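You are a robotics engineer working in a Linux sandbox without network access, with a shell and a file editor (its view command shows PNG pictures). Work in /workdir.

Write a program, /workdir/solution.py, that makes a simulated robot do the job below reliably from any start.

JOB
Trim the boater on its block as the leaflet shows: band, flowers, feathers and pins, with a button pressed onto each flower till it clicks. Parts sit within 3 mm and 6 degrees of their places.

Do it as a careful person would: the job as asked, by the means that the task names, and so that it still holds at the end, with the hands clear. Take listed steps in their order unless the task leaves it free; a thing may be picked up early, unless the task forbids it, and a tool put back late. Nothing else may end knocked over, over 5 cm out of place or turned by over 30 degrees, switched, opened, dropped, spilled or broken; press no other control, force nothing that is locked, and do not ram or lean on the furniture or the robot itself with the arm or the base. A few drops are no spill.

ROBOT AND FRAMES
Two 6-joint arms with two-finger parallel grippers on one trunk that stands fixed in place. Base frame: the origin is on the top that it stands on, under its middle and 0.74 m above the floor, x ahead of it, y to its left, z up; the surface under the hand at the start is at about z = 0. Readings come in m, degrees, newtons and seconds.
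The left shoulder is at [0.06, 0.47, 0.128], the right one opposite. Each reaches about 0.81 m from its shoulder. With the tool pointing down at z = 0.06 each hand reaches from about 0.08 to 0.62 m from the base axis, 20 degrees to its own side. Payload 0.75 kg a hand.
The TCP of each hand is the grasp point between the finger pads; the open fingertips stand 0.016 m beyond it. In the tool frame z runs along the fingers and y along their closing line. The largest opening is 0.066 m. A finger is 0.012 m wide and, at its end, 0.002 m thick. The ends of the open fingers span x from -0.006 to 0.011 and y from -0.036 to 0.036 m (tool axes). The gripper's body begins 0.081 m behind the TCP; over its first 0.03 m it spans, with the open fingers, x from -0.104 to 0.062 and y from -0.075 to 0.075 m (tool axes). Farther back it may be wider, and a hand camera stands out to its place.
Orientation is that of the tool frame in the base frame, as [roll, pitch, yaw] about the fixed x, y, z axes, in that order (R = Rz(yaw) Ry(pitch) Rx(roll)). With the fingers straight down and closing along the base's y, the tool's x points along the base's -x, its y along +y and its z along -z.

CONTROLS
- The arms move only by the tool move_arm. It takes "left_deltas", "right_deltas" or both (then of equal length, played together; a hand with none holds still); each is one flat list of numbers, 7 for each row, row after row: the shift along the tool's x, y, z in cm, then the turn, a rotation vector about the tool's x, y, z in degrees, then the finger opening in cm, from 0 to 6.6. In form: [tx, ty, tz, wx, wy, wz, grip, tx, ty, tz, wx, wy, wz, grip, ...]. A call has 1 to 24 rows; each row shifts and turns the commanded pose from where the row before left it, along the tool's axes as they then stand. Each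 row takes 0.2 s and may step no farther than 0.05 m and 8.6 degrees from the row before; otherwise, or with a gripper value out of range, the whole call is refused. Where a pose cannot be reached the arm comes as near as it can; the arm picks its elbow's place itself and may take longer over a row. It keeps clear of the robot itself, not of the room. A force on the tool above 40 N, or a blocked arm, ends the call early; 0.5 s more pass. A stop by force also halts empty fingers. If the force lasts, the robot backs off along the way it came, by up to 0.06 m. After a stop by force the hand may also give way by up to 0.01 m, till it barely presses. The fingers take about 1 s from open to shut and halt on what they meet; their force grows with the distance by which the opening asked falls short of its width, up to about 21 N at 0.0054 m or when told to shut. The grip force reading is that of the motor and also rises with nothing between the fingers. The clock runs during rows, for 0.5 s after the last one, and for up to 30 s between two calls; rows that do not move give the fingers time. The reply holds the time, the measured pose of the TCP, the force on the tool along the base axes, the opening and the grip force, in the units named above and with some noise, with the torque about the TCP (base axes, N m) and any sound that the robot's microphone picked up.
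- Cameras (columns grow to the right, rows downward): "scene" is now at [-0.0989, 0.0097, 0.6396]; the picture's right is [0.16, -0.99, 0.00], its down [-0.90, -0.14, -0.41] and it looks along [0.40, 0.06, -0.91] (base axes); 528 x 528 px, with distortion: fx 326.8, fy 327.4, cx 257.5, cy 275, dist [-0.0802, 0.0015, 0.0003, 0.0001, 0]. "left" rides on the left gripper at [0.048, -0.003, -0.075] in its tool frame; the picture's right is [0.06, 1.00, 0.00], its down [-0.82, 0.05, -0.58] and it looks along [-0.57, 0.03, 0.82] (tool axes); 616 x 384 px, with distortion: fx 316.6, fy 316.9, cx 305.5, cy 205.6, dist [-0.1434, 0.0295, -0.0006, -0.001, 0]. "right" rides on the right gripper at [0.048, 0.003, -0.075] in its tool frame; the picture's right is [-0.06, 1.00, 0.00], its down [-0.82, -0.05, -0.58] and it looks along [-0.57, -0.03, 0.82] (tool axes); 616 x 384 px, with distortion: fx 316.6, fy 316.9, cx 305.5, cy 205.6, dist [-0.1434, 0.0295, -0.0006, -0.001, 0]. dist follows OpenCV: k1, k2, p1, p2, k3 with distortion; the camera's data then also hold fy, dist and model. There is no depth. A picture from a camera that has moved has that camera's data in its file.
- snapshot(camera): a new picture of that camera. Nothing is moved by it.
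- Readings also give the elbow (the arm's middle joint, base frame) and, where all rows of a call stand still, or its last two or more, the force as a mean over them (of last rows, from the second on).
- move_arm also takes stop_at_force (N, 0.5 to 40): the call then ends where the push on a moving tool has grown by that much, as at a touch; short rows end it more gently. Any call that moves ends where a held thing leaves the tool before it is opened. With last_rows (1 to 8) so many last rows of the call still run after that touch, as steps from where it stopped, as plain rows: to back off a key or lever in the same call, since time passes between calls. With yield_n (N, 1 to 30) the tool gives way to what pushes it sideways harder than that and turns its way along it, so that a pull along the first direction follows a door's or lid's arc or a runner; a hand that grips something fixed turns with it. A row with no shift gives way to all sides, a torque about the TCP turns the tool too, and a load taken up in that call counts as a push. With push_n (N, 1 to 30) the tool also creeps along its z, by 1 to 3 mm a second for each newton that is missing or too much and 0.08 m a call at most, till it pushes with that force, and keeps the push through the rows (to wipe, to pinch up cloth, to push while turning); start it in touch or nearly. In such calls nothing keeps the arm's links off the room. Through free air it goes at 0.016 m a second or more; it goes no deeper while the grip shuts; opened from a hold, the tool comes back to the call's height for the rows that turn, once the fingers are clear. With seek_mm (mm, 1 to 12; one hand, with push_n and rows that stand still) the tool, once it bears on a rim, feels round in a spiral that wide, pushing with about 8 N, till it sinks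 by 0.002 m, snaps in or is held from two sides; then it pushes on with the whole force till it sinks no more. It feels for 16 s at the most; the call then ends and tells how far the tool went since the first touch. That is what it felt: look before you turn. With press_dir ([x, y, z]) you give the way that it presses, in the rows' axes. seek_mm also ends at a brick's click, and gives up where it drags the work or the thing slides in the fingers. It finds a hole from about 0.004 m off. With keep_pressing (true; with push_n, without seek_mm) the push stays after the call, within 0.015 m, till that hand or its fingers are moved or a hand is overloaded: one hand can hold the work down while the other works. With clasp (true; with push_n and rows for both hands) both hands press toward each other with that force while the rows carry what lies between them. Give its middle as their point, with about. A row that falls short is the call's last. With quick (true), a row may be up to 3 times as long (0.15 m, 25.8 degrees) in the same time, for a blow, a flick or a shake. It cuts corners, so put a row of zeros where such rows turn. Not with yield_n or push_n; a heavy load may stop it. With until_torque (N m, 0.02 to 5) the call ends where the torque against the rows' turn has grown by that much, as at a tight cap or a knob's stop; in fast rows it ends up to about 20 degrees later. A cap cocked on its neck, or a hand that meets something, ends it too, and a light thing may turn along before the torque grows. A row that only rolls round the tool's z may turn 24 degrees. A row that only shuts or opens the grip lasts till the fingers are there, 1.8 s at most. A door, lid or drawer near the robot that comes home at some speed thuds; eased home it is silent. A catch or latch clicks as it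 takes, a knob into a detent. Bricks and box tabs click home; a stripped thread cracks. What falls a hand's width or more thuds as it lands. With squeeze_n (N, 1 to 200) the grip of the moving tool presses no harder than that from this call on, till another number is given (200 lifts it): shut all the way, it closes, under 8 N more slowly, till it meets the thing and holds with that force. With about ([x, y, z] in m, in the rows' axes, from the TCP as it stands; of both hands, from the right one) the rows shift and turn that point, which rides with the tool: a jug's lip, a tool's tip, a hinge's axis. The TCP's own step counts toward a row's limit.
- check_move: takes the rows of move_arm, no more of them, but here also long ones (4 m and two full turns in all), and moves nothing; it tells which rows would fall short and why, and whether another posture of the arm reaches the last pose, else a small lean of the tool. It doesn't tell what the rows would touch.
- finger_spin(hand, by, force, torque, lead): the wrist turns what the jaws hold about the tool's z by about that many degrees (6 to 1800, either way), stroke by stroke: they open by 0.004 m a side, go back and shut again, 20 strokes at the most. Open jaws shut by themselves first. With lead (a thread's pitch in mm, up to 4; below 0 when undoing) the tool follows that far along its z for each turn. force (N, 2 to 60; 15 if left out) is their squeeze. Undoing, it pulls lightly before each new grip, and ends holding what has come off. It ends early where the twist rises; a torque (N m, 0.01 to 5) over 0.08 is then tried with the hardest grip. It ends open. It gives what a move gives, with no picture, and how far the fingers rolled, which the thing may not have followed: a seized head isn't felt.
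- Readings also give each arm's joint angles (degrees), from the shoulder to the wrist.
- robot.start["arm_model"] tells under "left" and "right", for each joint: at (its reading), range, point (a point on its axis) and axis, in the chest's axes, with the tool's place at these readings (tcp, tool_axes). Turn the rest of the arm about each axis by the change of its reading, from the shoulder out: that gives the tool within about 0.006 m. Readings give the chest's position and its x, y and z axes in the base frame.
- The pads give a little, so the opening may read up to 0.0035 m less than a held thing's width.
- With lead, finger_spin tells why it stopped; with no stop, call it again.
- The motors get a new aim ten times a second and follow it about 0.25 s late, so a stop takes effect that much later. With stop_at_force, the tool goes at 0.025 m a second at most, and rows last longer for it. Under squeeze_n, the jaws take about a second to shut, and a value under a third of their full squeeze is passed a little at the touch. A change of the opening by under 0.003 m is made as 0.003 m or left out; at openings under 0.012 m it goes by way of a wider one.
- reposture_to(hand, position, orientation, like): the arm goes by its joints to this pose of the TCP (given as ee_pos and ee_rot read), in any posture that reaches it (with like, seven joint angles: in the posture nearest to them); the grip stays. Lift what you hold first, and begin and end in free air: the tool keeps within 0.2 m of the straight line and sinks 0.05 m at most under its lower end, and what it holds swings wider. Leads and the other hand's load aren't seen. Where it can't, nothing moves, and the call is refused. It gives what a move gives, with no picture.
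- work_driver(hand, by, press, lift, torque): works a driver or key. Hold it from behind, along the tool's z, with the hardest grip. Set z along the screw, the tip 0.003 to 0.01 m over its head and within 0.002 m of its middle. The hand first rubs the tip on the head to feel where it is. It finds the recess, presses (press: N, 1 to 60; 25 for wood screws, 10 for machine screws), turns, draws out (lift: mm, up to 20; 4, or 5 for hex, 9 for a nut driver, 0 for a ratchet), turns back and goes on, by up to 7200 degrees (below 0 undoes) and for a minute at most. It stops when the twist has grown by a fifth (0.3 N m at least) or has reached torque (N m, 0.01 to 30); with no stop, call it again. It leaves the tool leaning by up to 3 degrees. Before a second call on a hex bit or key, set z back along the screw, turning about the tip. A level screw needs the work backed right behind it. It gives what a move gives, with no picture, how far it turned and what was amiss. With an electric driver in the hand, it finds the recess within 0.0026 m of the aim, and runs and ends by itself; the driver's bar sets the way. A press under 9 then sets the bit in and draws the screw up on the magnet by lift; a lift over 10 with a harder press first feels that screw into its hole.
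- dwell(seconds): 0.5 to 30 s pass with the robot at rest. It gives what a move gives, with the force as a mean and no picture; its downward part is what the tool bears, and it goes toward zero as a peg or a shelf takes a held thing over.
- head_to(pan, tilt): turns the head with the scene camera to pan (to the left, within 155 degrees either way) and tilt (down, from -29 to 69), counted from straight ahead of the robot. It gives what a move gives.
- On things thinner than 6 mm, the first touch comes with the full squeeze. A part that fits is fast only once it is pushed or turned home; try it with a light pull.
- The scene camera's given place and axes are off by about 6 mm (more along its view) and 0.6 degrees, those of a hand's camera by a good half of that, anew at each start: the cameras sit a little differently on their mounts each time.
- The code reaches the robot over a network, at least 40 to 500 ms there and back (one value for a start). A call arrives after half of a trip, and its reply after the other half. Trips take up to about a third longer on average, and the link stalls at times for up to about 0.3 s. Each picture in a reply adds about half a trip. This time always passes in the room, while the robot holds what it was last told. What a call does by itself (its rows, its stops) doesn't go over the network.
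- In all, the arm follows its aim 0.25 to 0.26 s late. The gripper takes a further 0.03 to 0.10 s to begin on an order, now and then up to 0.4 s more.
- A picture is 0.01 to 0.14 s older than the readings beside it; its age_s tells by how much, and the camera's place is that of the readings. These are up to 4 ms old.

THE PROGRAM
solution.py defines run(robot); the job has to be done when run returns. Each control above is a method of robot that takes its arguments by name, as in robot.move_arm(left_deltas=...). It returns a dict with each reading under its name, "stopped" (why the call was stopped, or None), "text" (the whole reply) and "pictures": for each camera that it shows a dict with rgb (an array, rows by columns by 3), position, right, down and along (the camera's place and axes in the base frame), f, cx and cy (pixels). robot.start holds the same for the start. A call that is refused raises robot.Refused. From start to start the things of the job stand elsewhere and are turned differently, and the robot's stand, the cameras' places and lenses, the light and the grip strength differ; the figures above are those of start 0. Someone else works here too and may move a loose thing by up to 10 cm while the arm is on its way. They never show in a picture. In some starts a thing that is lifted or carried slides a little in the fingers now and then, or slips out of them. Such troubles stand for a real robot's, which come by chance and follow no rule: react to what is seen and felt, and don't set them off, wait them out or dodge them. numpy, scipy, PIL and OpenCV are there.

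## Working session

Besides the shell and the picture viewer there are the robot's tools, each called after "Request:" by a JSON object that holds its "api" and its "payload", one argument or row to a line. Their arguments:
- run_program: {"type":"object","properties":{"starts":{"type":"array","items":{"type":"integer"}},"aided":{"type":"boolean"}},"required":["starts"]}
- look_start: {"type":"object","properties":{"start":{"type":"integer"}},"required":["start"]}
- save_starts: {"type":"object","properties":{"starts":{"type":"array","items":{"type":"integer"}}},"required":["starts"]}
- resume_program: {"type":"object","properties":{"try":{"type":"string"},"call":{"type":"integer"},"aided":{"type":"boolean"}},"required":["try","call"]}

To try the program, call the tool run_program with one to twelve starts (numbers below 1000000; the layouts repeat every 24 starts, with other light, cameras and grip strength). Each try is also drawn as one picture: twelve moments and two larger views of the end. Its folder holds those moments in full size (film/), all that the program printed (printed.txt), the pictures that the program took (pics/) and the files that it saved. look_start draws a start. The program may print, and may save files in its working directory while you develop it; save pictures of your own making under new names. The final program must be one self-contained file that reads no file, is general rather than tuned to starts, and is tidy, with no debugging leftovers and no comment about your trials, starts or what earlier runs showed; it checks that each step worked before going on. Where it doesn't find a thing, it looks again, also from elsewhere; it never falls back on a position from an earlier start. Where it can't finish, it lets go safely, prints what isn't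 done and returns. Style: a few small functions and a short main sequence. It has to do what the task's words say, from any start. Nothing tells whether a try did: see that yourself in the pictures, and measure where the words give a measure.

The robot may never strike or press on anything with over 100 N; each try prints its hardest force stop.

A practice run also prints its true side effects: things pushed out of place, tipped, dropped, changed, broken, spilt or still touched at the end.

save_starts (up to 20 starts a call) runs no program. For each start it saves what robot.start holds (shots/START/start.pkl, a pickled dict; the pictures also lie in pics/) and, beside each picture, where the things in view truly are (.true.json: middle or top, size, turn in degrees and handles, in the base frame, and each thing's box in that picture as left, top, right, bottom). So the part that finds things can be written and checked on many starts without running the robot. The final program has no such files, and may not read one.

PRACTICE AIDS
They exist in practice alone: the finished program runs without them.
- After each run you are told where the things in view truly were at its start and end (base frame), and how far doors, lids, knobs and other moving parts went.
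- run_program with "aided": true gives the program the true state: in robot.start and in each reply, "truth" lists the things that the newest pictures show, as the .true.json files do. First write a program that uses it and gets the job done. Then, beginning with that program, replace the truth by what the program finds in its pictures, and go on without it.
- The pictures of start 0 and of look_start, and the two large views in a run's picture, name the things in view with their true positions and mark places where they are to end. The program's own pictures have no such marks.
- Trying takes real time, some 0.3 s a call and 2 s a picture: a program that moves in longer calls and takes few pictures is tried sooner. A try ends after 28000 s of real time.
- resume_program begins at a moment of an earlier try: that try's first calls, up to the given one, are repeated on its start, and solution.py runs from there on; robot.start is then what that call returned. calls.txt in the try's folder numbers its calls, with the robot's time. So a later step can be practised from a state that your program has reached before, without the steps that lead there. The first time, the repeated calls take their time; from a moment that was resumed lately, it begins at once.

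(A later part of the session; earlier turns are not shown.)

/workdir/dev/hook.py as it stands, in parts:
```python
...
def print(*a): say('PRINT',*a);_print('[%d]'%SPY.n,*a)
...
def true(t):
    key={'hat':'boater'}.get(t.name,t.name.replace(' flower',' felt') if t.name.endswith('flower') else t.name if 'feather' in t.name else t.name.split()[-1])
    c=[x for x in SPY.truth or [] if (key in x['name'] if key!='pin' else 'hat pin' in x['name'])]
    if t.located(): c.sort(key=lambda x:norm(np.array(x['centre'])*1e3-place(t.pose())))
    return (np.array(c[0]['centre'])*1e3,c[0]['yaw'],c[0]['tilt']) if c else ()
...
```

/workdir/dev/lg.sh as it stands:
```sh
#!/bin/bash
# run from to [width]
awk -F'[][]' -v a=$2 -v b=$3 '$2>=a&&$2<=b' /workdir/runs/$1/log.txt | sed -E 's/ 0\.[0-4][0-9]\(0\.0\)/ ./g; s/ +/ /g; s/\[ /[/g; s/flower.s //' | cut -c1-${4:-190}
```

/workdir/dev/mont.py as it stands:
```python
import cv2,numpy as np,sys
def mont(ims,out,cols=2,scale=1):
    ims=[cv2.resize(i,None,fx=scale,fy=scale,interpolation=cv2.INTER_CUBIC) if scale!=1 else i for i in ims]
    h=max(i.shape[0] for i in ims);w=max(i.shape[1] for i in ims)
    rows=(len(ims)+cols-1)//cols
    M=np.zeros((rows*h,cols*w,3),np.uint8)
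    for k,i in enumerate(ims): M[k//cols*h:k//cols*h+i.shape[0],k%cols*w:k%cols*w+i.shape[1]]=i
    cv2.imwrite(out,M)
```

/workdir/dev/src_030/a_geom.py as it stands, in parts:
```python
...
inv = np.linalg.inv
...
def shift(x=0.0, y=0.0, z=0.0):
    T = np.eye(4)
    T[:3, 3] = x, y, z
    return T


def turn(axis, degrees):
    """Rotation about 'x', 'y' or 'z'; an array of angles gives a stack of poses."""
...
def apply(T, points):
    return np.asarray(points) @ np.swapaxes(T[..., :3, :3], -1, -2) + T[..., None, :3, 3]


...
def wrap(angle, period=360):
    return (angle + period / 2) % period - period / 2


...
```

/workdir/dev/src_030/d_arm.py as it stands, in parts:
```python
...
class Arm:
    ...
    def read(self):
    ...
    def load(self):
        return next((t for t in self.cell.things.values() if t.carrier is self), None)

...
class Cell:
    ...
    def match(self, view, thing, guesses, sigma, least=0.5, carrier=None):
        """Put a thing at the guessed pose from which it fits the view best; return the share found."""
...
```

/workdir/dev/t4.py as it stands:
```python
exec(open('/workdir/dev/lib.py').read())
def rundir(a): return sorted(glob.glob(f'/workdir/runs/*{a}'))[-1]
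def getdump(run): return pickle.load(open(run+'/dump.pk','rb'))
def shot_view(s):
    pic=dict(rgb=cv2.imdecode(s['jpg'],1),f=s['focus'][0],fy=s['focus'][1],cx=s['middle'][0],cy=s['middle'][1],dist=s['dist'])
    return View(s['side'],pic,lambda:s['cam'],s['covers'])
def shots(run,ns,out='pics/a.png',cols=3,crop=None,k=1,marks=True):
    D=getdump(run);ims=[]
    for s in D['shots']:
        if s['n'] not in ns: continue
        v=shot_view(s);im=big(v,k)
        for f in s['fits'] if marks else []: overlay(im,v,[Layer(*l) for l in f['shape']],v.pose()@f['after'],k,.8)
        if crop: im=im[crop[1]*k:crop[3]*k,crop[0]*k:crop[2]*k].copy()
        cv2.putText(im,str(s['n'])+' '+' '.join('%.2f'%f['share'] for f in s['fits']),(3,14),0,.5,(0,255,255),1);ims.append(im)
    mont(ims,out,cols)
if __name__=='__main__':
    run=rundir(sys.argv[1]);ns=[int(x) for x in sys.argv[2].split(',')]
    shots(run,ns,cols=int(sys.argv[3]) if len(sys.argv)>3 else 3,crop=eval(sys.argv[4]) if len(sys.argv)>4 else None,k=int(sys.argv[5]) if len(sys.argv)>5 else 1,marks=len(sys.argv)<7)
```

```bash
cd /workdir && cat dev/lib.py | head -40; python3 - <<'E'
import json,glob,numpy as np
np.set_printoptions(precision=1,suppress=True,linewidth=200)
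for f in sorted(glob.glob('shots/*/pics/*scene*.true.json'))[:8]:
    T=json.load(open(f))
    T=T if isinstance(T,list) else list(T.values())[0]
    h=[t for t in T if 'holder' in t['name'] or 'rack' in t['name']]
    if not h: print([t['name'] for t in T]);continue
    h=h[0];a=np.radians(h['yaw']);R=np.array([[np.cos(a),np.sin(a),0],[-np.sin(a),np.cos(a),0],[0,0,1]])
    print(f.split('/')[1],[(t['name'][:7],R@(np.array(t['centre'])-h['centre'])*1e3,t['yaw']-h['yaw'],t['tilt'],np.array(t['size'])*1e3) for t in T if 'feather' in t['name'] and t is not h])
E
```

```text
import sys,glob,pickle,json,time,os
sys.path.append('/workdir/dev')
from mont import mont
for f in sorted(glob.glob('/workdir/src/[a-z]_*.py')): exec(compile(open(f).read(),f,'exec'))
np.set_printoptions(precision=1,suppress=True,linewidth=200)
def big(view,s=1): return cv2.resize(view.rgb[:,:,::-1].astype(np.uint8),None,fx=s,fy=s,interpolation=cv2.INTER_CUBIC)
def dots(im,uv,col=(0,0,255),s=1,r=1):
    for u,v in np.reshape(uv,(-1,2)):
        if abs(u)<5000 and abs(v)<5000: cv2.circle(im,(int(((u+.5)*s-.5)*16),int(((v+.5)*s-.5)*16)),int(r*16),col,-1,cv2.LINE_AA,4)
def overlay(im,view,shape,T,s=1,r=1):
    e=outline(view,shape,inv(view.pose())@T)
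    if len(e.points)==0: return
    m,st=edge_offsets(view,e,2);ok=(st>.05)&(abs(m)<1.2);uv=view.pixels(e.points)
    dots(im,uv[ok],(0,255,0),s,r);dots(im,uv[~ok],(0,0,255),s,r)
def given(p):
    T=shift(*np.multiply(p['position'],1e3));T[:3,:3]=np.transpose([p['right'],p['down'],p['along']]);return T
def gview(p,cam='scene'):
    T=given(p);return View(cam,p,lambda:T)
def truth_of(layout):
    T={}
    for f in glob.glob(f'/workdir/shots/{layout%24}/pics/*.true.json'):
        for t in json.load(open(f))['things']: T[(t['name'],tuple(t['centre']))]=t
    return [dict(t,p=np.array(t['centre'])*1e3) for t in T.values()]
def collected():
    return {int(f.split('start')[1].split('/')[0]):pickle.load(open(f,'rb')) for f in sorted(glob.glob('/workdir/runs/016*/views.pk'))}Traceback (most recent call last):
  File "<stdin>", line 6, in <module>
TypeError: 'float' object is not iterable
```

```bash
cd /workdir && python3 - <<'E'
import json,glob,numpy as np
np.set_printoptions(precision=1,suppress=True,linewidth=200)
for f in sorted(glob.glob('shots/*/pics/*scene*.true.json'))[:10]:
    T=json.load(open(f))['things']
    h=[t for t in T if 'holder' in t['name'] or 'rack' in t['name']]
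    if not h: print([t['name'] for t in T]);continue
    h=h[0];a=np.radians(h['yaw']);R=np.array([[np.cos(a),np.sin(a),0],[-np.sin(a),np.cos(a),0],[0,0,1]])
    print(f.split('/')[1],[(t['name'][:7],R@(np.array(t['centre'])-h['centre'])*1e3,t['yaw']-h['yaw'],t['tilt'],np.array(t['size'])*1e3) for t in T if ('feather' in t['name'] or 'pin' in t['name']) and t is not h])
E
for r in runs/03[01]_*; do echo $r; grep -h 'hat yaw' $r/printed.txt | sed 's/.*| \(bba[^|]*\)|.*| \(fpi.*\)/\1 \2/' | cut -c1-220; done
```

```text
0 [('green f', array([-75.3,   2.2,  56. ]), 0.0, 0, array([ 27.,  13., 125.])), ('pearl h', array([24.2,  0.1, 24. ]), 0.0, 0, array([15., 15., 63.])), ('purple ', array([-24.9,   2.1,  56. ]), 0.0, 0, array([ 27.,  13., 125.])), ('pearl h', array([74.5, -0.1, 24. ]), 0.0, 0, array([15., 15., 63.])), ('pink fe', array([ 456.1, -371.4,   -8. ]), -23.0, 0, array([46., 44., 11.]))]
1 [('green f', array([-75. ,   2.3,  56. ]), 0.0, 0, array([ 27.,  13., 125.])), ('pearl h', array([25. , -0.4, 24. ]), 0.0, 0, array([15., 15., 63.])), ('purple ', array([-25. ,   1.4,  56. ]), 0.0, 0, array([ 27.,  13., 125.])), ('pearl h', array([75. , -0.3, 24. ]), 0.0, 0, array([15., 15., 63.])), ('pink fe', array([428.4,  16.5,  -8. ]), -89.0, 0, array([46., 44., 11.]))]
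10 [('green f', array([-75.,   2.,  56.]), 0.0, 0, array([ 27.,  13., 125.])), ('pearl h', array([25., -0., 24.]), 0.0, 0, array([15., 15., 63.])), ('purple ', array([-25.,   2.,  56.]), 0.0, 0, array([ 27.,  13., 125.])), ('pearl h', array([75., -0., 24.]), 0.0, 0, array([15., 15., 63.])), ('pink fe', array([499.,   1.,  -8.]), 103.0, 0, array([46., 44., 11.]))]
['navy hat band', 'green feather', 'pearl hat pin', 'purple feather', 'pearl hat pin', 'red felt flower', 'yellow felt flower', 'pink felt flower', 'blue felt flower', 'gilt press button', 'gilt press button', 'gilt press button', 'gilt press button', 'plain boater', 'leaflet', 'short brim piece']
12 [('green f', array([-75.,   1.,  56.]), 0.0, 0, array([ 27.,  13., 125.])), ('pearl h', array([25., -0., 24.]), 0.0, 0, array([15., 15., 63.])), ('purple ', array([-25.,   1.,  56.]), 0.0, 0, array([ 27.,  13., 125.])), ('pearl h', array([75., -0., 24.]), 0.0, 0, array([15., 15., 63.])), ('pink fe', array([ 421., -265.,   -8.]), -38.0, 0, array([46., 44., 11.]))]
13 [('green f', array([-75.1,   1.2,  56. ]), 0.0, 0, array([ 27.,  13., 125.])), ('pearl h', array([25.1,  0.3, 24. ]), 0.0, 0, array([15., 15., 63.])), ('purple ', array([-24.9,   1.7,  56. ]), 0.0, 0, array([ 27.,  13., 125.])), ('pearl h', array([75.2,  0.8, 24. ]), 0.0, 0, array([15., 15., 63.])), ('pink fe', array([ 461.8, -204.7,   -8. ]), 162.0, 0, array([46., 44., 11.]))]
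14 [('green f', array([-75.3,   1.3,  56. ]), 0.0, 0, array([ 27.,  13., 125.])), ('pearl h', array([25. , -0.8, 24. ]), 0.0, 0, array([15., 15., 63.])), ('purple ', array([-25. ,   0.8,  56. ]), 0.0, 0, array([ 27.,  13., 125.])), ('pearl h', array([74.6, -0.1, 24. ]), 0.0, 0, array([15., 15., 63.])), ('pink fe', array([ 505.8, -262.1,   -8. ]), 189.0, 0, array([46., 44., 11.]))]
15 [('green f', array([-75. ,   1.3,  56. ]), 0.0, 0, array([ 27.,  13., 125.])), ('pearl h', array([25. , -0.4, 24. ]), 0.0, 0, array([15., 15., 63.])), ('purple ', array([-25. ,   1.4,  56. ]), 0.0, 0, array([ 27.,  13., 125.])), ('pearl h', array([75. , -0.3, 24. ]), 0.0, 0, array([15., 15., 63.])), ('pink fe', array([ 165.9, -237.9,   -8. ]), 142.0, 0, array([46., 44., 11.]))]
16 [('green f', array([-75.,   1.,  56.]), 0.0, 0, array([ 27.,  13., 125.])), ('pearl h', array([25., -0., 24.]), 0.0, 0, array([15., 15., 63.])), ('purple ', array([-25.,   1.,  56.]), 0.0, 0, array([ 27.,  13., 125.])), ('pearl h', array([75., -0., 24.]), 0.0, 0, array([15., 15., 63.])), ('pink fe', array([ 534., -238.,   -8.]), 153.0, 0, array([46., 44., 11.]))]
17 [('green f', array([-74.3,   0.8,  56. ]), 0.0, 0, array([ 27.,  13., 125.])), ('pearl h', array([25.2,  0.4, 24. ]), 0.0, 0, array([15., 15., 63.])), ('purple ', array([-25.1,   0.6,  56. ]), 0.0, 0, array([ 27.,  13., 125.])), ('pearl h', array([75.4,  0.1, 24. ]), 0.0, 0, array([15., 15., 63.])), ('pink fe', array([ 506.1, -121.6,   -8. ]), 56.0, 0, array([46., 44., 11.]))]
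runs/030_start100
bba -0,-1,0 y0 t0  fpi -0,1,-0 y0 t0 | spi -0,0,-0 y0 t0 | gfe 0,-0,0 y0 t0 | pfe 0,-0,0 y-1 t0
runs/030_start108
bba -0,-1,0 y0 t0  fpi -0,-1,-0 y0 t0 | spi -0,-1,-0 y0 t0 | gfe 0,-0,0 y0 t0 | pfe 0,-0,0 y0 t0
runs/030_start110
bba -0,-2,0 y0 t0  fpi -0,-1,-0 y0 t0 | spi 1,-2,-0 y0 t0 | gfe 0,-0,0 y0 t0 | pfe -1,-2,0 y1 t0
runs/030_start111
[614] hat yaw 0 | bba -1,-2,0 y0 t0 | rfl -0,1,0 y1 t0 | yfl -0,-0,0 y-2 t0 | pfl -1,0,0 y-9 t0 BAD | bfl -21,14,2 y12 t171 BAD | rbu -0,1,0 y0 t0 | ybu -0,-0,0 y0 t0
runs/030_start112
bba -0,-1,0 y0 t0  fpi -2,-1,-0 y0 t0 | spi -1,-1,-0 y0 t0 | gfe -0,-0,0 y0 t0 | pfe -0,-0,0 y-2 t0
runs/030_start113
[903] hat yaw 0 | bba 1,0,0 y1 t0 | rfl -0,-0,0 y0 t0 | yfl -0,-0,0 y0 t0 | pfl 1,-1,0 y0 t0 | bfl 2,-1,0 y0 t0 | rbu -0,1,0 y0 t0 | ybu -0,-0,0 y0 t0 | pbu 1,-1,0 y0 t0
runs/030_start114
bba 0,-2,0 y0 t0  fpi 1,-1,-0 y0 t0 | spi 1,0,-0 y0 t0 | gfe 0,-1,0 y-3 t0 | pfe 0,-1,0 y-1 t0
runs/030_start115
bba -0,-3,0 y0 t0  fpi 1,-2,-0 y0 t0 | spi 1,-2,-0 y0 t0 | gfe -1,-1,0 y0 t2 | pfe -2,-3,0 y-1 t0 BAD
runs/030_start116
bba -0,-2,0 y0 t0  fpi 1,-1,-0 y0 t0 | spi 1,-2,-0 y0 t0 | gfe -1,-1,0 y-2 t0 | pfe -1,-1,0 y-1 t0
runs/030_start58
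[559] hat yaw 2 | bba -0,0,5 y0 t2 BAD | rfl -11,-8,-2 y15 t2 BAD | yfl 2,-67,6 y3 t2 BAD | pfl -3,70,8 y9 t2 BAD | bfl -1,0,4 y2 t2 BAD
runs/031_start111
[981] hat yaw 0 | bba 0,2,0 y0 t0 | rfl -1,1,0 y24 t0 BAD | yfl -0,1,0 y0 t0 | pfl -0,0,0 y-2 t0 | bfl -0,-1,0 y0 t0 | rbu -1,1,0 y0 t0 | ybu -122,-61,-37 y0 t180 BAD
runs/031_start113
bba 1,-0,0 y0 t0  fpi 1,-1,-0 y0 t0 | spi 1,-1,-0 y0 t0 | gfe 0,-2,0 y-1 t0 | pfe 0,-2,0 y-2 t0
runs/031_start117
bba 0,-1,0 y1 t0  fpi -2,-2,-0 y0 t0 | spi -2,-3,-0 y0 t0 BAD | gfe 1,-3,0 y1 t0 | pfe 1,-2,0 y0 t0
runs/031_start118
[608] hat yaw 1 | bba 1,1,0 y-1 t0 | rfl -44,434,230 y-21 t25 BAD | yfl 0,-1,0 y1 t0 | pfl 0,-1,0 y0 t0 | bfl 0,-1,0 y1 t0
runs/031_start119
bba 0,-0,0 y0 t0  fpi 0,-2,-0 y0 t0 | spi 0,-1,-0 y0 t0 | gfe 0,-2,0 y1 t0 | pfe 0,-2,0 y-1 t0
runs/031_start120
bba 0,1,0 y0 t0  fpi 1,-1,-0 y0 t0 | spi 0,1,-0 y0 t0 | gfe 0,0,0 y1 t0 | pfe 0,-1,0 y-1 t0
runs/031_start121
bba -0,-1,0 y0 t0  fpi -0,-2,-0 y0 t0 | spi -0,-2,-0 y0 t0 | gfe 0,-1,0 y0 t0 | pfe 0,-2,0 y-1 t0
runs/031_start122
bba 1,-0,0 y-1 t0  fpi 3,-1,-0 y0 t0 | spi 3,-1,-0 y0 t0 | gfe -2,-1,0 y-3 t0 | pfe -2,-2,0 y-2 t0
runs/031_start123
bba -0,1,0 y-2 t0  fpi 4,-1,-0 y0 t0 BAD | spi 3,0,-0 y0 t0 | gfe 27,-9,-8 y-7 t30 BAD
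runs/031_start58
bba 0,-0,0 y0 t0  fpi 0,-1,-0 y0 t0 | spi 0,-1,-0 y0 t0 | gfe -1,-2,0 y1 t0
```

```bash
cd /workdir && cat dev/t13.py dev/t5.py; grep -n "GRIP\|PRINT" runs/031_start111/log.txt | head -24 | cut -c1-120
```

```text
# jolts: flowers on the hat that moved while not held; hat moves
exec(open('/workdir/dev/t4.py').read().split("if __name__")[0])
import re
for run in sorted(glob.glob('/workdir/runs/'+sys.argv[1]+'_start*')):
    if not os.path.exists(run+'/dump.pk'): continue
    D=getdump(run);L=[(int(m[1]),m[2]) for m in re.finditer(r'^\[(\d+)\] (.*)$',open(run+'/log.txt').read(),re.M)]
    last={};hat=None;out=[]
    for n,name,kw,r in D['log']:
        ev=[];tr={t['name']:t for t in r.get('truth') or []}
        part=([l.split()[1:-3] for k,l in L if k<n and l.startswith('GRIP')] or [['-']])[-1]
        for k,t in tr.items():
            if 'felt' in k or 'band' in k or 'boater' in k:
                x=np.r_[np.array(t['centre'])*1e3,t['yaw'],t['tilt']]
                if k in last and last[k][0]==n-1 and 29<last[k][1][2]<56 and ('boater' in k or (k.split()[0] if 'felt' in k else 'band') not in part or 'button' in part and 'band' not in k or 'band' in k and 'band' not in part):
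                    d=x-last[k][1];d[3]=wrap(d[3])
                    if abs(d[3])>3.5 or abs(d[:2]).max()>3.5 or abs(d[2])>1.5 or abs(d[4])>2.5: ev.append('%s %s'%(k.split()[0],d.astype(int)))
                last[k]=(n,x)
        if ev:
            nxt=[l for k,l in L if k>=n][0].strip()[:12];h='left' if 'left_deltas' in kw else 'right'
            out.append('  %d %s >%s F%s %s%s: %s'%(n,' '.join(part),nxt,np.round(r[h+'_wrist_force']).astype(int),r.get('heard') or '',' sq%d'%kw['squeeze_n'] if 'squeeze_n' in kw else '','; '.join(ev)))
    print(run.split('/')[-1],len(D['log']),*['\n'+re.sub(' +',' ',o)[:170] for o in out[:4]])
exec(open('/workdir/dev/t4.py').read().split("if __name__")[0])
run=rundir(sys.argv[1]);a,b=int(sys.argv[2]),int(sys.argv[3]);names=sys.argv[4:]
np.set_printoptions(precision=1,suppress=True,linewidth=220)
for n,name,kw,r in getdump(run)['log']:
    if a<=n<=b:
        tr=' '.join(f"{t['name'][-8:]} {np.array(t['centre'])*1e3} {t['yaw']} {t['tilt']}" for t in r.get('truth') or [] if any(x in t['name'] for x in names))
        h=[s for s in SIDE if s+'_deltas' in kw]
        if h:
            h=h[0];d=np.reshape(kw[h+'_deltas'],(-1,7))
            print(n,h[0],len(d),'p',np.array(r[h+'_ee_pos'])*1e3,np.array(r[h+'_ee_rot']),'w %.1f'%(r[h+'_gripper_width']*1e3),'F',r[h+'_wrist_force'],r.get('stopped') or '',r.get('heard') or '',tr)
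        else: print(n,name,tr)
5:[20] GRIP band left 2 2.6
7:[23] GRIP band left 2 2.0
25:[64] GRIP red flower right 0 7.7
28:[67] GRIP red flower right 0 7.4
43:[96] GRIP red flower left 0 3.2
46:[101] GRIP red flower left 0 2.6
60:[133] GRIP yellow flower right 0 3.7
63:[136] GRIP yellow flower right 0 3.2
65:[140] PRINT the yellow flower is not where it was; trying again
67:[143] GRIP yellow flower right 0 4.5
70:[145] GRIP yellow flower right 0 4.1
84:[185] GRIP pink flower left 0 3.2
87:[191] GRIP pink flower left 0 2.8
101:[219] GRIP blue flower right 0 3.9
104:[226] GRIP blue flower right 0 3.3
120:[261] GRIP red flower's button left 0 3.5
122:[263] GRIP red flower's button left 0 3.1
140:[301] PRINT the red flower's button is not where it was; trying again
142:[304] GRIP red flower's button right 0 9.5
144:[306] GRIP red flower's button right 0 9.2
146:[308] GRIP red flower's button right 0 9.5
162:[339] GRIP red flower's button left 0 5.2
164:[344] GRIP red flower's button left 0 4.1
191:[407] GRIP yellow flower's button left 0 3.4
```

```bash
cd /workdir && dev/lg.sh 031_start111 285 302 200; python3 dev/t5.py 031_start111 290 298 button 'red felt' boater | cut -c1-330; python3 dev/t13.py 03
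```

```text
[285] descend left 0.3 [-0.5 0.1 -0.3 -0.1 0.4 -0.1] [0.8, -1.3, 0.9]
[286] hold l 1.00(0.2) 0.92(0.2) 0.95(0.0) 0.98(0.1) . 0.83(0.1) 0.97(1.7) red button [280.4 106. 49. ] yaw -29.2 tilt 0.6 TRUE [282. 107. 56.] -69.0 1 | in hand [-0.3 -0.1 -0.1 0.1 -0.2 0.3] w16.7
[289] descend left -0.4 [0.3 -0.3 0.4 0.1 0.3 0.4] [-0.8, 2.2, 2.0]
[290] hold l 1.00(0.2) 0.96(0.3) 0.92(0.0) 0.95(0.1) . 0.84(0.2) 0.94(2.1) red button [279.8 106.1 38.1] yaw -29.6 tilt 0.5 TRUE [281. 107. 45.] -70.0 1 | in hand [-0.3 -0.1 -0. 0.1 -0.2 0.3] w16.7
[292] !! move_arm heard: thud
[295] rest 1.00(1.1) . 0.94(0.6) 0.90(0.4) . 0.92(0.8) . red button [281.1 107.3 36. ] yaw 0.6 tilt 0.3 TRUE [208. 239. 7.] -105.0 180 off [0. 0. 0. -0. -0. -0.]
[295] let go hat [343. 20. 55.] -90.0 0 band [343. 16. 38.] -90.0 0
[297] rest 1.00(0.5) . 0.89(0.2) 0.94(0.4) 0.94(0.2) 0.90(0.2) . red button [280.8 107.2 36. ] yaw 0.7 tilt 0.2 TRUE [208. 239. 7.] -105.0 180 off [0. 0. 0. -0. 0. 0.]
[299] rest 1.00(0.8) . 0.92(0.6) . . 0.92(0.4) . red button [280.5 107.3 36. ] yaw 0.6 tilt 0.3 TRUE [208. 239. 7.] -105.0 180 off [0. 0. 0. 0. -0. 0.]
[301] rest 1.00(0.3) . 0.92(0.1) 0.93(0.4) 0.95(0.2) 0.90(0.2) . red button [280.6 107.2 36. ] yaw 0.6 tilt 0.3 TRUE [208. 239. 7.] -105.0 180 off [0. 0. 0. -0. 0. 0.]
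[301] PRINT the red button is not where it was; trying again
290 snapshot t flower [280. 107.  31.] 31.0 0 s button [ 327. -188.    7.] -102.0 0 s button [281. 107.  45.] -70.0 1 s button [ 278. -284.    7.] 3.0 0 s button [ 421. -270.    7.] 8.0 0 n boater [342.  19.  55.] -90.0 0
291 l 5 p [280.5 102.7  58.2] [-177.5   -0.3  146.1] w 17.6 F [-2.2, 1.9, 3.4]   t flower [280. 107.  31.] 31.0 0 s button [ 327. -188.    7.] -102.0 0 s button [281. 107.  45.] -70.0 0 s button [ 278. -284.    7.] 3.0 0 s button [ 421. -270.    7.] 8.0 0 n boater [342.  19.  55.] -90.0 0
292 l 5 p [280.5 102.1  58.5] [-177.5   -0.1  146.2] w 28.4 F [0.5, -1.0, 2.3]  thud t flower [281. 108.  31.] -66.0 0 s button [ 327. -188.    7.] -102.0 0 s button [208. 239.   7.] -105.0 180 s button [ 278. -284.    7.] 3.0 0 s button [ 421. -270.    7.] 8.0 0 n boater [343.  20.  55.] -90.0 0
293 l 3 p [281.7 101.4  67.3] [-177.6   -0.1  146.1] w 28.4 F [1.1, -1.4, -5.5]   t flower [281. 108.  31.] -66.0 0 s button [ 327. -188.    7.] -102.0 0 s button [208. 239.   7.] -105.0 180 s button [ 278. -284.    7.] 3.0 0 s button [ 421. -270.    7.] 8.0 0 n boater [343.  20.  55.] -90.0 0
294 l 6 p [282.4 100.5 117.3] [-177.5    0.   146. ] w 28.4 F [1.2, -1.4, -5.3]   t flower [281. 108.  31.] -66.0 0 s button [ 327. -188.    7.] -102.0 0 s button [208. 239.   7.] -105.0 180 s button [ 278. -284.    7.] 3.0 0 s button [ 421. -270.    7.] 8.0 0 n boater [343.  20.  55.] -90.0 0
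295 snapshot t flower [281. 108.  31.] -66.0 0 s button [ 327. -188.    7.] -102.0 0 s button [208. 239.   7.] -105.0 180 s button [ 278. -284.    7.] 3.0 0 s button [ 421. -270.    7.] 8.0 0 n boater [343.  20.  55.] -90.0 0
296 l 11 p [215.7 134.4 116.5] [179.3  29.1 156.2] w 66.0 F [1.4, -8.4, -0.2]   t flower [281. 108.  31.] -66.0 0 s button [ 327. -188.    7.] -102.0 0 s button [208. 239.   7.] -105.0 180 s button [ 278. -284.    7.] 3.0 0 s button [ 421. -270.    7.] 8.0 0 n boater [343.  20.  55.] -90.0 0
297 snapshot t flower [281. 108.  31.] -66.0 0 s button [ 327. -188.    7.] -102.0 0 s button [208. 239.   7.] -105.0 180 s button [ 278. -284.    7.] 3.0 0 s button [ 421. -270.    7.] 8.0 0 n boater [343.  20.  55.] -90.0 0
298 l 14 p [225.7  67.3 115. ] [ 177.6   28.  -145.5] w 66.0 F [-1.7, 9.2, -1.2]   t flower [281. 108.  31.] -66.0 0 s button [ 327. -188.    7.] -102.0 0 s button [208. 239.   7.] -105.0 180 s button [ 278. -284.    7.] 3.0 0 s button [ 421. -270.    7.] 8.0 0 n boater [343.  20.  55.] -90.0 0
```

```bash
cd /workdir && cat > dev/t20.py <<'E'
# buttons: height and offset when let go, after it, and after the press
exec(open('/workdir/dev/t4.py').read().split("if __name__")[0])
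import re
for run in sorted(sum([glob.glob('/workdir/runs/'+r+'_start*') for r in sys.argv[1].split(',')],[])):
    if not os.path.exists(run+'/log.txt'): continue
    out=[];hold=None
    for l in open(run+'/log.txt'):
        l=re.sub(r'\[ +','[',l)
        m=re.match(r'\[(\d+)\]\s+(hold|rest|glance) .*button \[(.*?)\] .*TRUE \[(.*?)\] (\S+) (\S+)',l)
        if m:
            t=np.array(m[4].split(),float)
            if m[2]=='hold': hold=t,m[5],m[6]
            elif m[2]=='rest' and hold is not None and hold[0][2]>30:
                out.append('%d: z%d>%d d%d,%d y%d t%s>%s'%(int(m[1]),hold[0][2],t[2],*(t-hold[0])[:2],wrap(float(m[5])-float(hold[1])),hold[2],m[6]));hold=None
    print(run[-12:],' | '.join(out))
E
python3 dev/t20.py 028,030,031; python3 dev/t13.py 031
```

```text
028_start100 502: z40>35 d3,0 y6 t2>40
028_start103 358: z46>45 d0,1 y0 t0>0 | 405: z45>45 d0,0 y0 t1>0 | 452: z46>45 d-1,1 y0 t1>0 | 513: z45>45 d0,0 y-1 t1>0
028_start105 325: z47>45 d0,-2 y-7 t18>0 | 381: z45>45 d0,0 y-1 t1>0 | 428: z45>45 d0,1 y-1 t1>0 | 469: z45>45 d0,0 y2 t0>0
028_start106 307: z46>45 d0,0 y1 t0>0 | 356: z45>45 d0,0 y1 t0>0 | 421: z45>45 d0,0 y0 t0>0 | 470: z46>45 d1,0 y0 t0>0
028_start107 285: z46>45 d0,0 y1 t1>0 | 344: z47>45 d0,-1 y-1 t0>0 | 398: z46>45 d0,0 y1 t1>0 | 451: z45>45 d0,1 y1 t1>0
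/028_start59 292: z47>45 d0,0 y0 t1>0 | 350: z47>45 d0,-1 y-1 t1>0 | 405: z47>45 d1,1 y4 t1>0 | 488: z45>45 d0,0 y-1 t0>0
/028_start61 
030_start100 343: z45>45 d0,0 y0 t0>0 | 458: z45>45 d0,1 y-1 t0>0 | 527: z46>45 d0,0 y-1 t3>0 | 581: z45>45 d0,0 y-1 t1>0
030_start108 254: z45>45 d0,0 y-4 t0>0 | 301: z45>45 d0,0 y1 t0>0 | 347: z45>45 d0,0 y-1 t0>0 | 433: z46>45 d0,0 y-1 t0>0
030_start110 348: z45>45 d0,0 y-1 t1>0 | 401: z46>45 d0,-1 y-1 t1>0 | 449: z45>45 d0,-1 y0 t0>0 | 495: z45>45 d0,0 y0 t1>0
030_start111 367: z45>45 d-1,0 y-6 t3>0 | 419: z45>45 d0,0 y0 t0>0
030_start112 292: z45>45 d0,0 y1 t1>0 | 343: z46>45 d0,0 y0 t0>0 | 411: z45>45 d0,0 y0 t1>0 | 469: z45>45 d0,0 y1 t0>0
030_start113 331: z45>45 d0,0 y0 t0>0 | 389: z51>41 d18,3 y-56 t1>155 | 441: z45>45 d0,0 y0 t0>0 | 495: z45>45 d0,0 y0 t0>0
030_start114 324: z45>45 d0,0 y-1 t1>0 | 375: z45>45 d0,0 y-1 t0>0 | 429: z45>45 d0,0 y0 t0>0 | 489: z45>45 d-1,-1 y-1 t8>0
030_start115 369: z46>45 d-1,0 y0 t1>0 | 418: z45>45 d0,0 y-1 t2>0 | 498: z49>47 d-1,0 y-3 t41>39 | 557: z45>45 d0,0 y-2 t1>0
030_start116 295: z45>45 d0,0 y1 t0>0 | 353: z45>45 d0,0 y0 t1>0 | 402: z45>45 d0,0 y-2 t0>0 | 455: z45>45 d0,0 y0 t1>0
/030_start58 
031_start111 295: z45>7 d-73,132 y-35 t1>180 | 391: z46>45 d-1,1 y0 t11>0
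031_start113 328: z45>45 d-1,1 y0 t7>0 | 379: z45>45 d0,0 y-2 t1>0 | 451: z48>47 d0,0 y0 t17>17 | 503: z45>45 d0,0 y0 t1>0
031_start117 274: z46>45 d-1,0 y0 t0>0 | 327: z45>45 d0,0 y1 t0>0 | 385: z45>45 d1,0 y1 t0>0 | 433: z45>45 d0,0 y0 t0>0
031_start118 
031_start119 285: z45>45 d0,-1 y2 t0>0 | 345: z45>45 d-1,0 y0 t0>0 | 395: z47>45 d0,0 y0 t0>0 | 445: z45>45 d0,0 y2 t0>0
031_start120 240: z45>45 d0,0 y-1 t0>0 | 298: z45>45 d0,0 y1 t0>0 | 352: z45>45 d0,0 y1 t0>0 | 398: z45>45 d0,0 y0 t0>0
031_start121 306: z45>45 d-1,0 y0 t1>0 | 363: z45>45 d0,0 y0 t1>0 | 409: z45>45 d0,1 y1 t1>0 | 458: z45>45 d0,0 y0 t1>0
031_start122 285: z45>45 d0,0 y0 t1>0 | 337: z45>45 d0,0 y1 t0>0 | 391: z45>45 d0,0 y-2 t0>0 | 465: z45>45 d0,0 y-1 t1>0
031_start123 253: z45>45 d0,0 y-1 t0>0 | 305: z45>45 d0,0 y1 t1>0 | 361: z46>45 d0,0 y-1 t1>0 | 410: z46>45 d0,0 y7 t10>0
/031_start58 256: z47>45 d0,0 y1 t1>0 | 350: z45>45 d0,0 y1 t0>0 | 403: z45>45 d0,0 y-4 t0>0 | 460: z45>45 d0,-1 y0 t0>0
031_start111 981 
 292 red flower's button >!! move_arm F[ 0 -1 2] thud: red [ 1 1 0 -97 0]
031_start113 752
031_start117 706
031_start118 608 
 201 blue flower >descend left F[-2 0 4] : red [ -1 0 0 -12 0]
031_start119 707
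031_start120 625
031_start121 721
031_start122 749 
 81 band >rest 0.98(0. F[-2 4 0] : plain [1 0 2 1 0]
031_start123 923
031_start58 793 
 140 yellow flower >descend left F[ 1 -1 2] : pink [ 2 1 -2 0 0] 
 141 yellow flower >descend left F[0 1 3] : pink [-1 0 -7 1 6] 
 142 yellow flower >descend left F[0 2 4] : pink [-1 0 -4 0 0] 
 144 yellow flower >rest 1.00(0. F[ -3 -10 0] : pink [ 0 0 -9 0 -8]
```

```bash
cd /workdir && cat > dev/t21.py <<'E'
# final true places of pins and feathers in the band's frame, and of the band in the hat's
exec(open('/workdir/dev/t4.py').read().split("if __name__")[0])
R={}
for run in sorted(sum([glob.glob('/workdir/runs/'+r+'_start*') for r in sys.argv[1].split(',')],[])):
    if not os.path.exists(run+'/dump.pk'): continue
    tr=getdump(run)['log'][-1][3]['truth'];b=[t for t in tr if 'band' in t['name']][0];h=[t for t in tr if 'boater' in t['name']][0]
    B=shift(*np.array(b['centre'])*1e3)@turn('z',b['yaw'])
    R.setdefault('band',[]).append(np.r_[np.array(b['centre'])*1e3-np.array(h['centre'])*1e3,b['yaw']-h['yaw']])
    for t in tr:
        p=apply(inv(B),[np.array(t['centre'])*1e3])[0]
        if ('hat pin' in t['name'] or ' feather' in t['name']) and 85<abs(p[0])<105 and abs(abs(p[1])-19)<4: R.setdefault(t['name']+'+-'[int(p[1]<0)],[]).append(p)
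for k,v in R.items(): print(k,len(v),np.mean(v,0),np.std(v,0))
E
python3 dev/t21.py 028,030,031
```

```text
Traceback (most recent call last):
  File "/workdir/dev/t21.py", line 6, in <module>
    tr=getdump(run)['log'][-1][3]['truth'];b=[t for t in tr if 'band' in t['name']][0];h=[t for t in tr if 'boater' in t['name']][0]
                                                                                         ~~~~~~~~~~~~~~~~~~~~~~~~~~~~~~~~~~~~~~~~^^^
IndexError: list index out of range
```

```bash
cd /workdir && sed -i "s/tr=getdump(run)\['log'\]\[-1\]\[3\]\['truth'\];/tr=[r['truth'] for _,_,_,r in getdump(run)['log'] if any('boater' in t['name'] for t in r.get('truth') or []) and any('band' in t['name'] for t in r['truth'])][-1];/" dev/t21.py; python3 dev/t21.py 028,030,031
```

```text
band 27 [  0.   -4.6 -17.   -0.2] [0.6 0.9 0.  0.7]
green feather- 19 [ 88.4 -19.1  55. ] [0.5 0.7 0. ]
pearl hat pin+ 20 [-98.7  19.   23. ] [0.6 0.7 0. ]
purple feather+ 18 [88.7 19.  55. ] [0.4 0.7 0. ]
pearl hat pin- 20 [-98.8 -19.1  23. ] [0.6 0.7 0. ]
```

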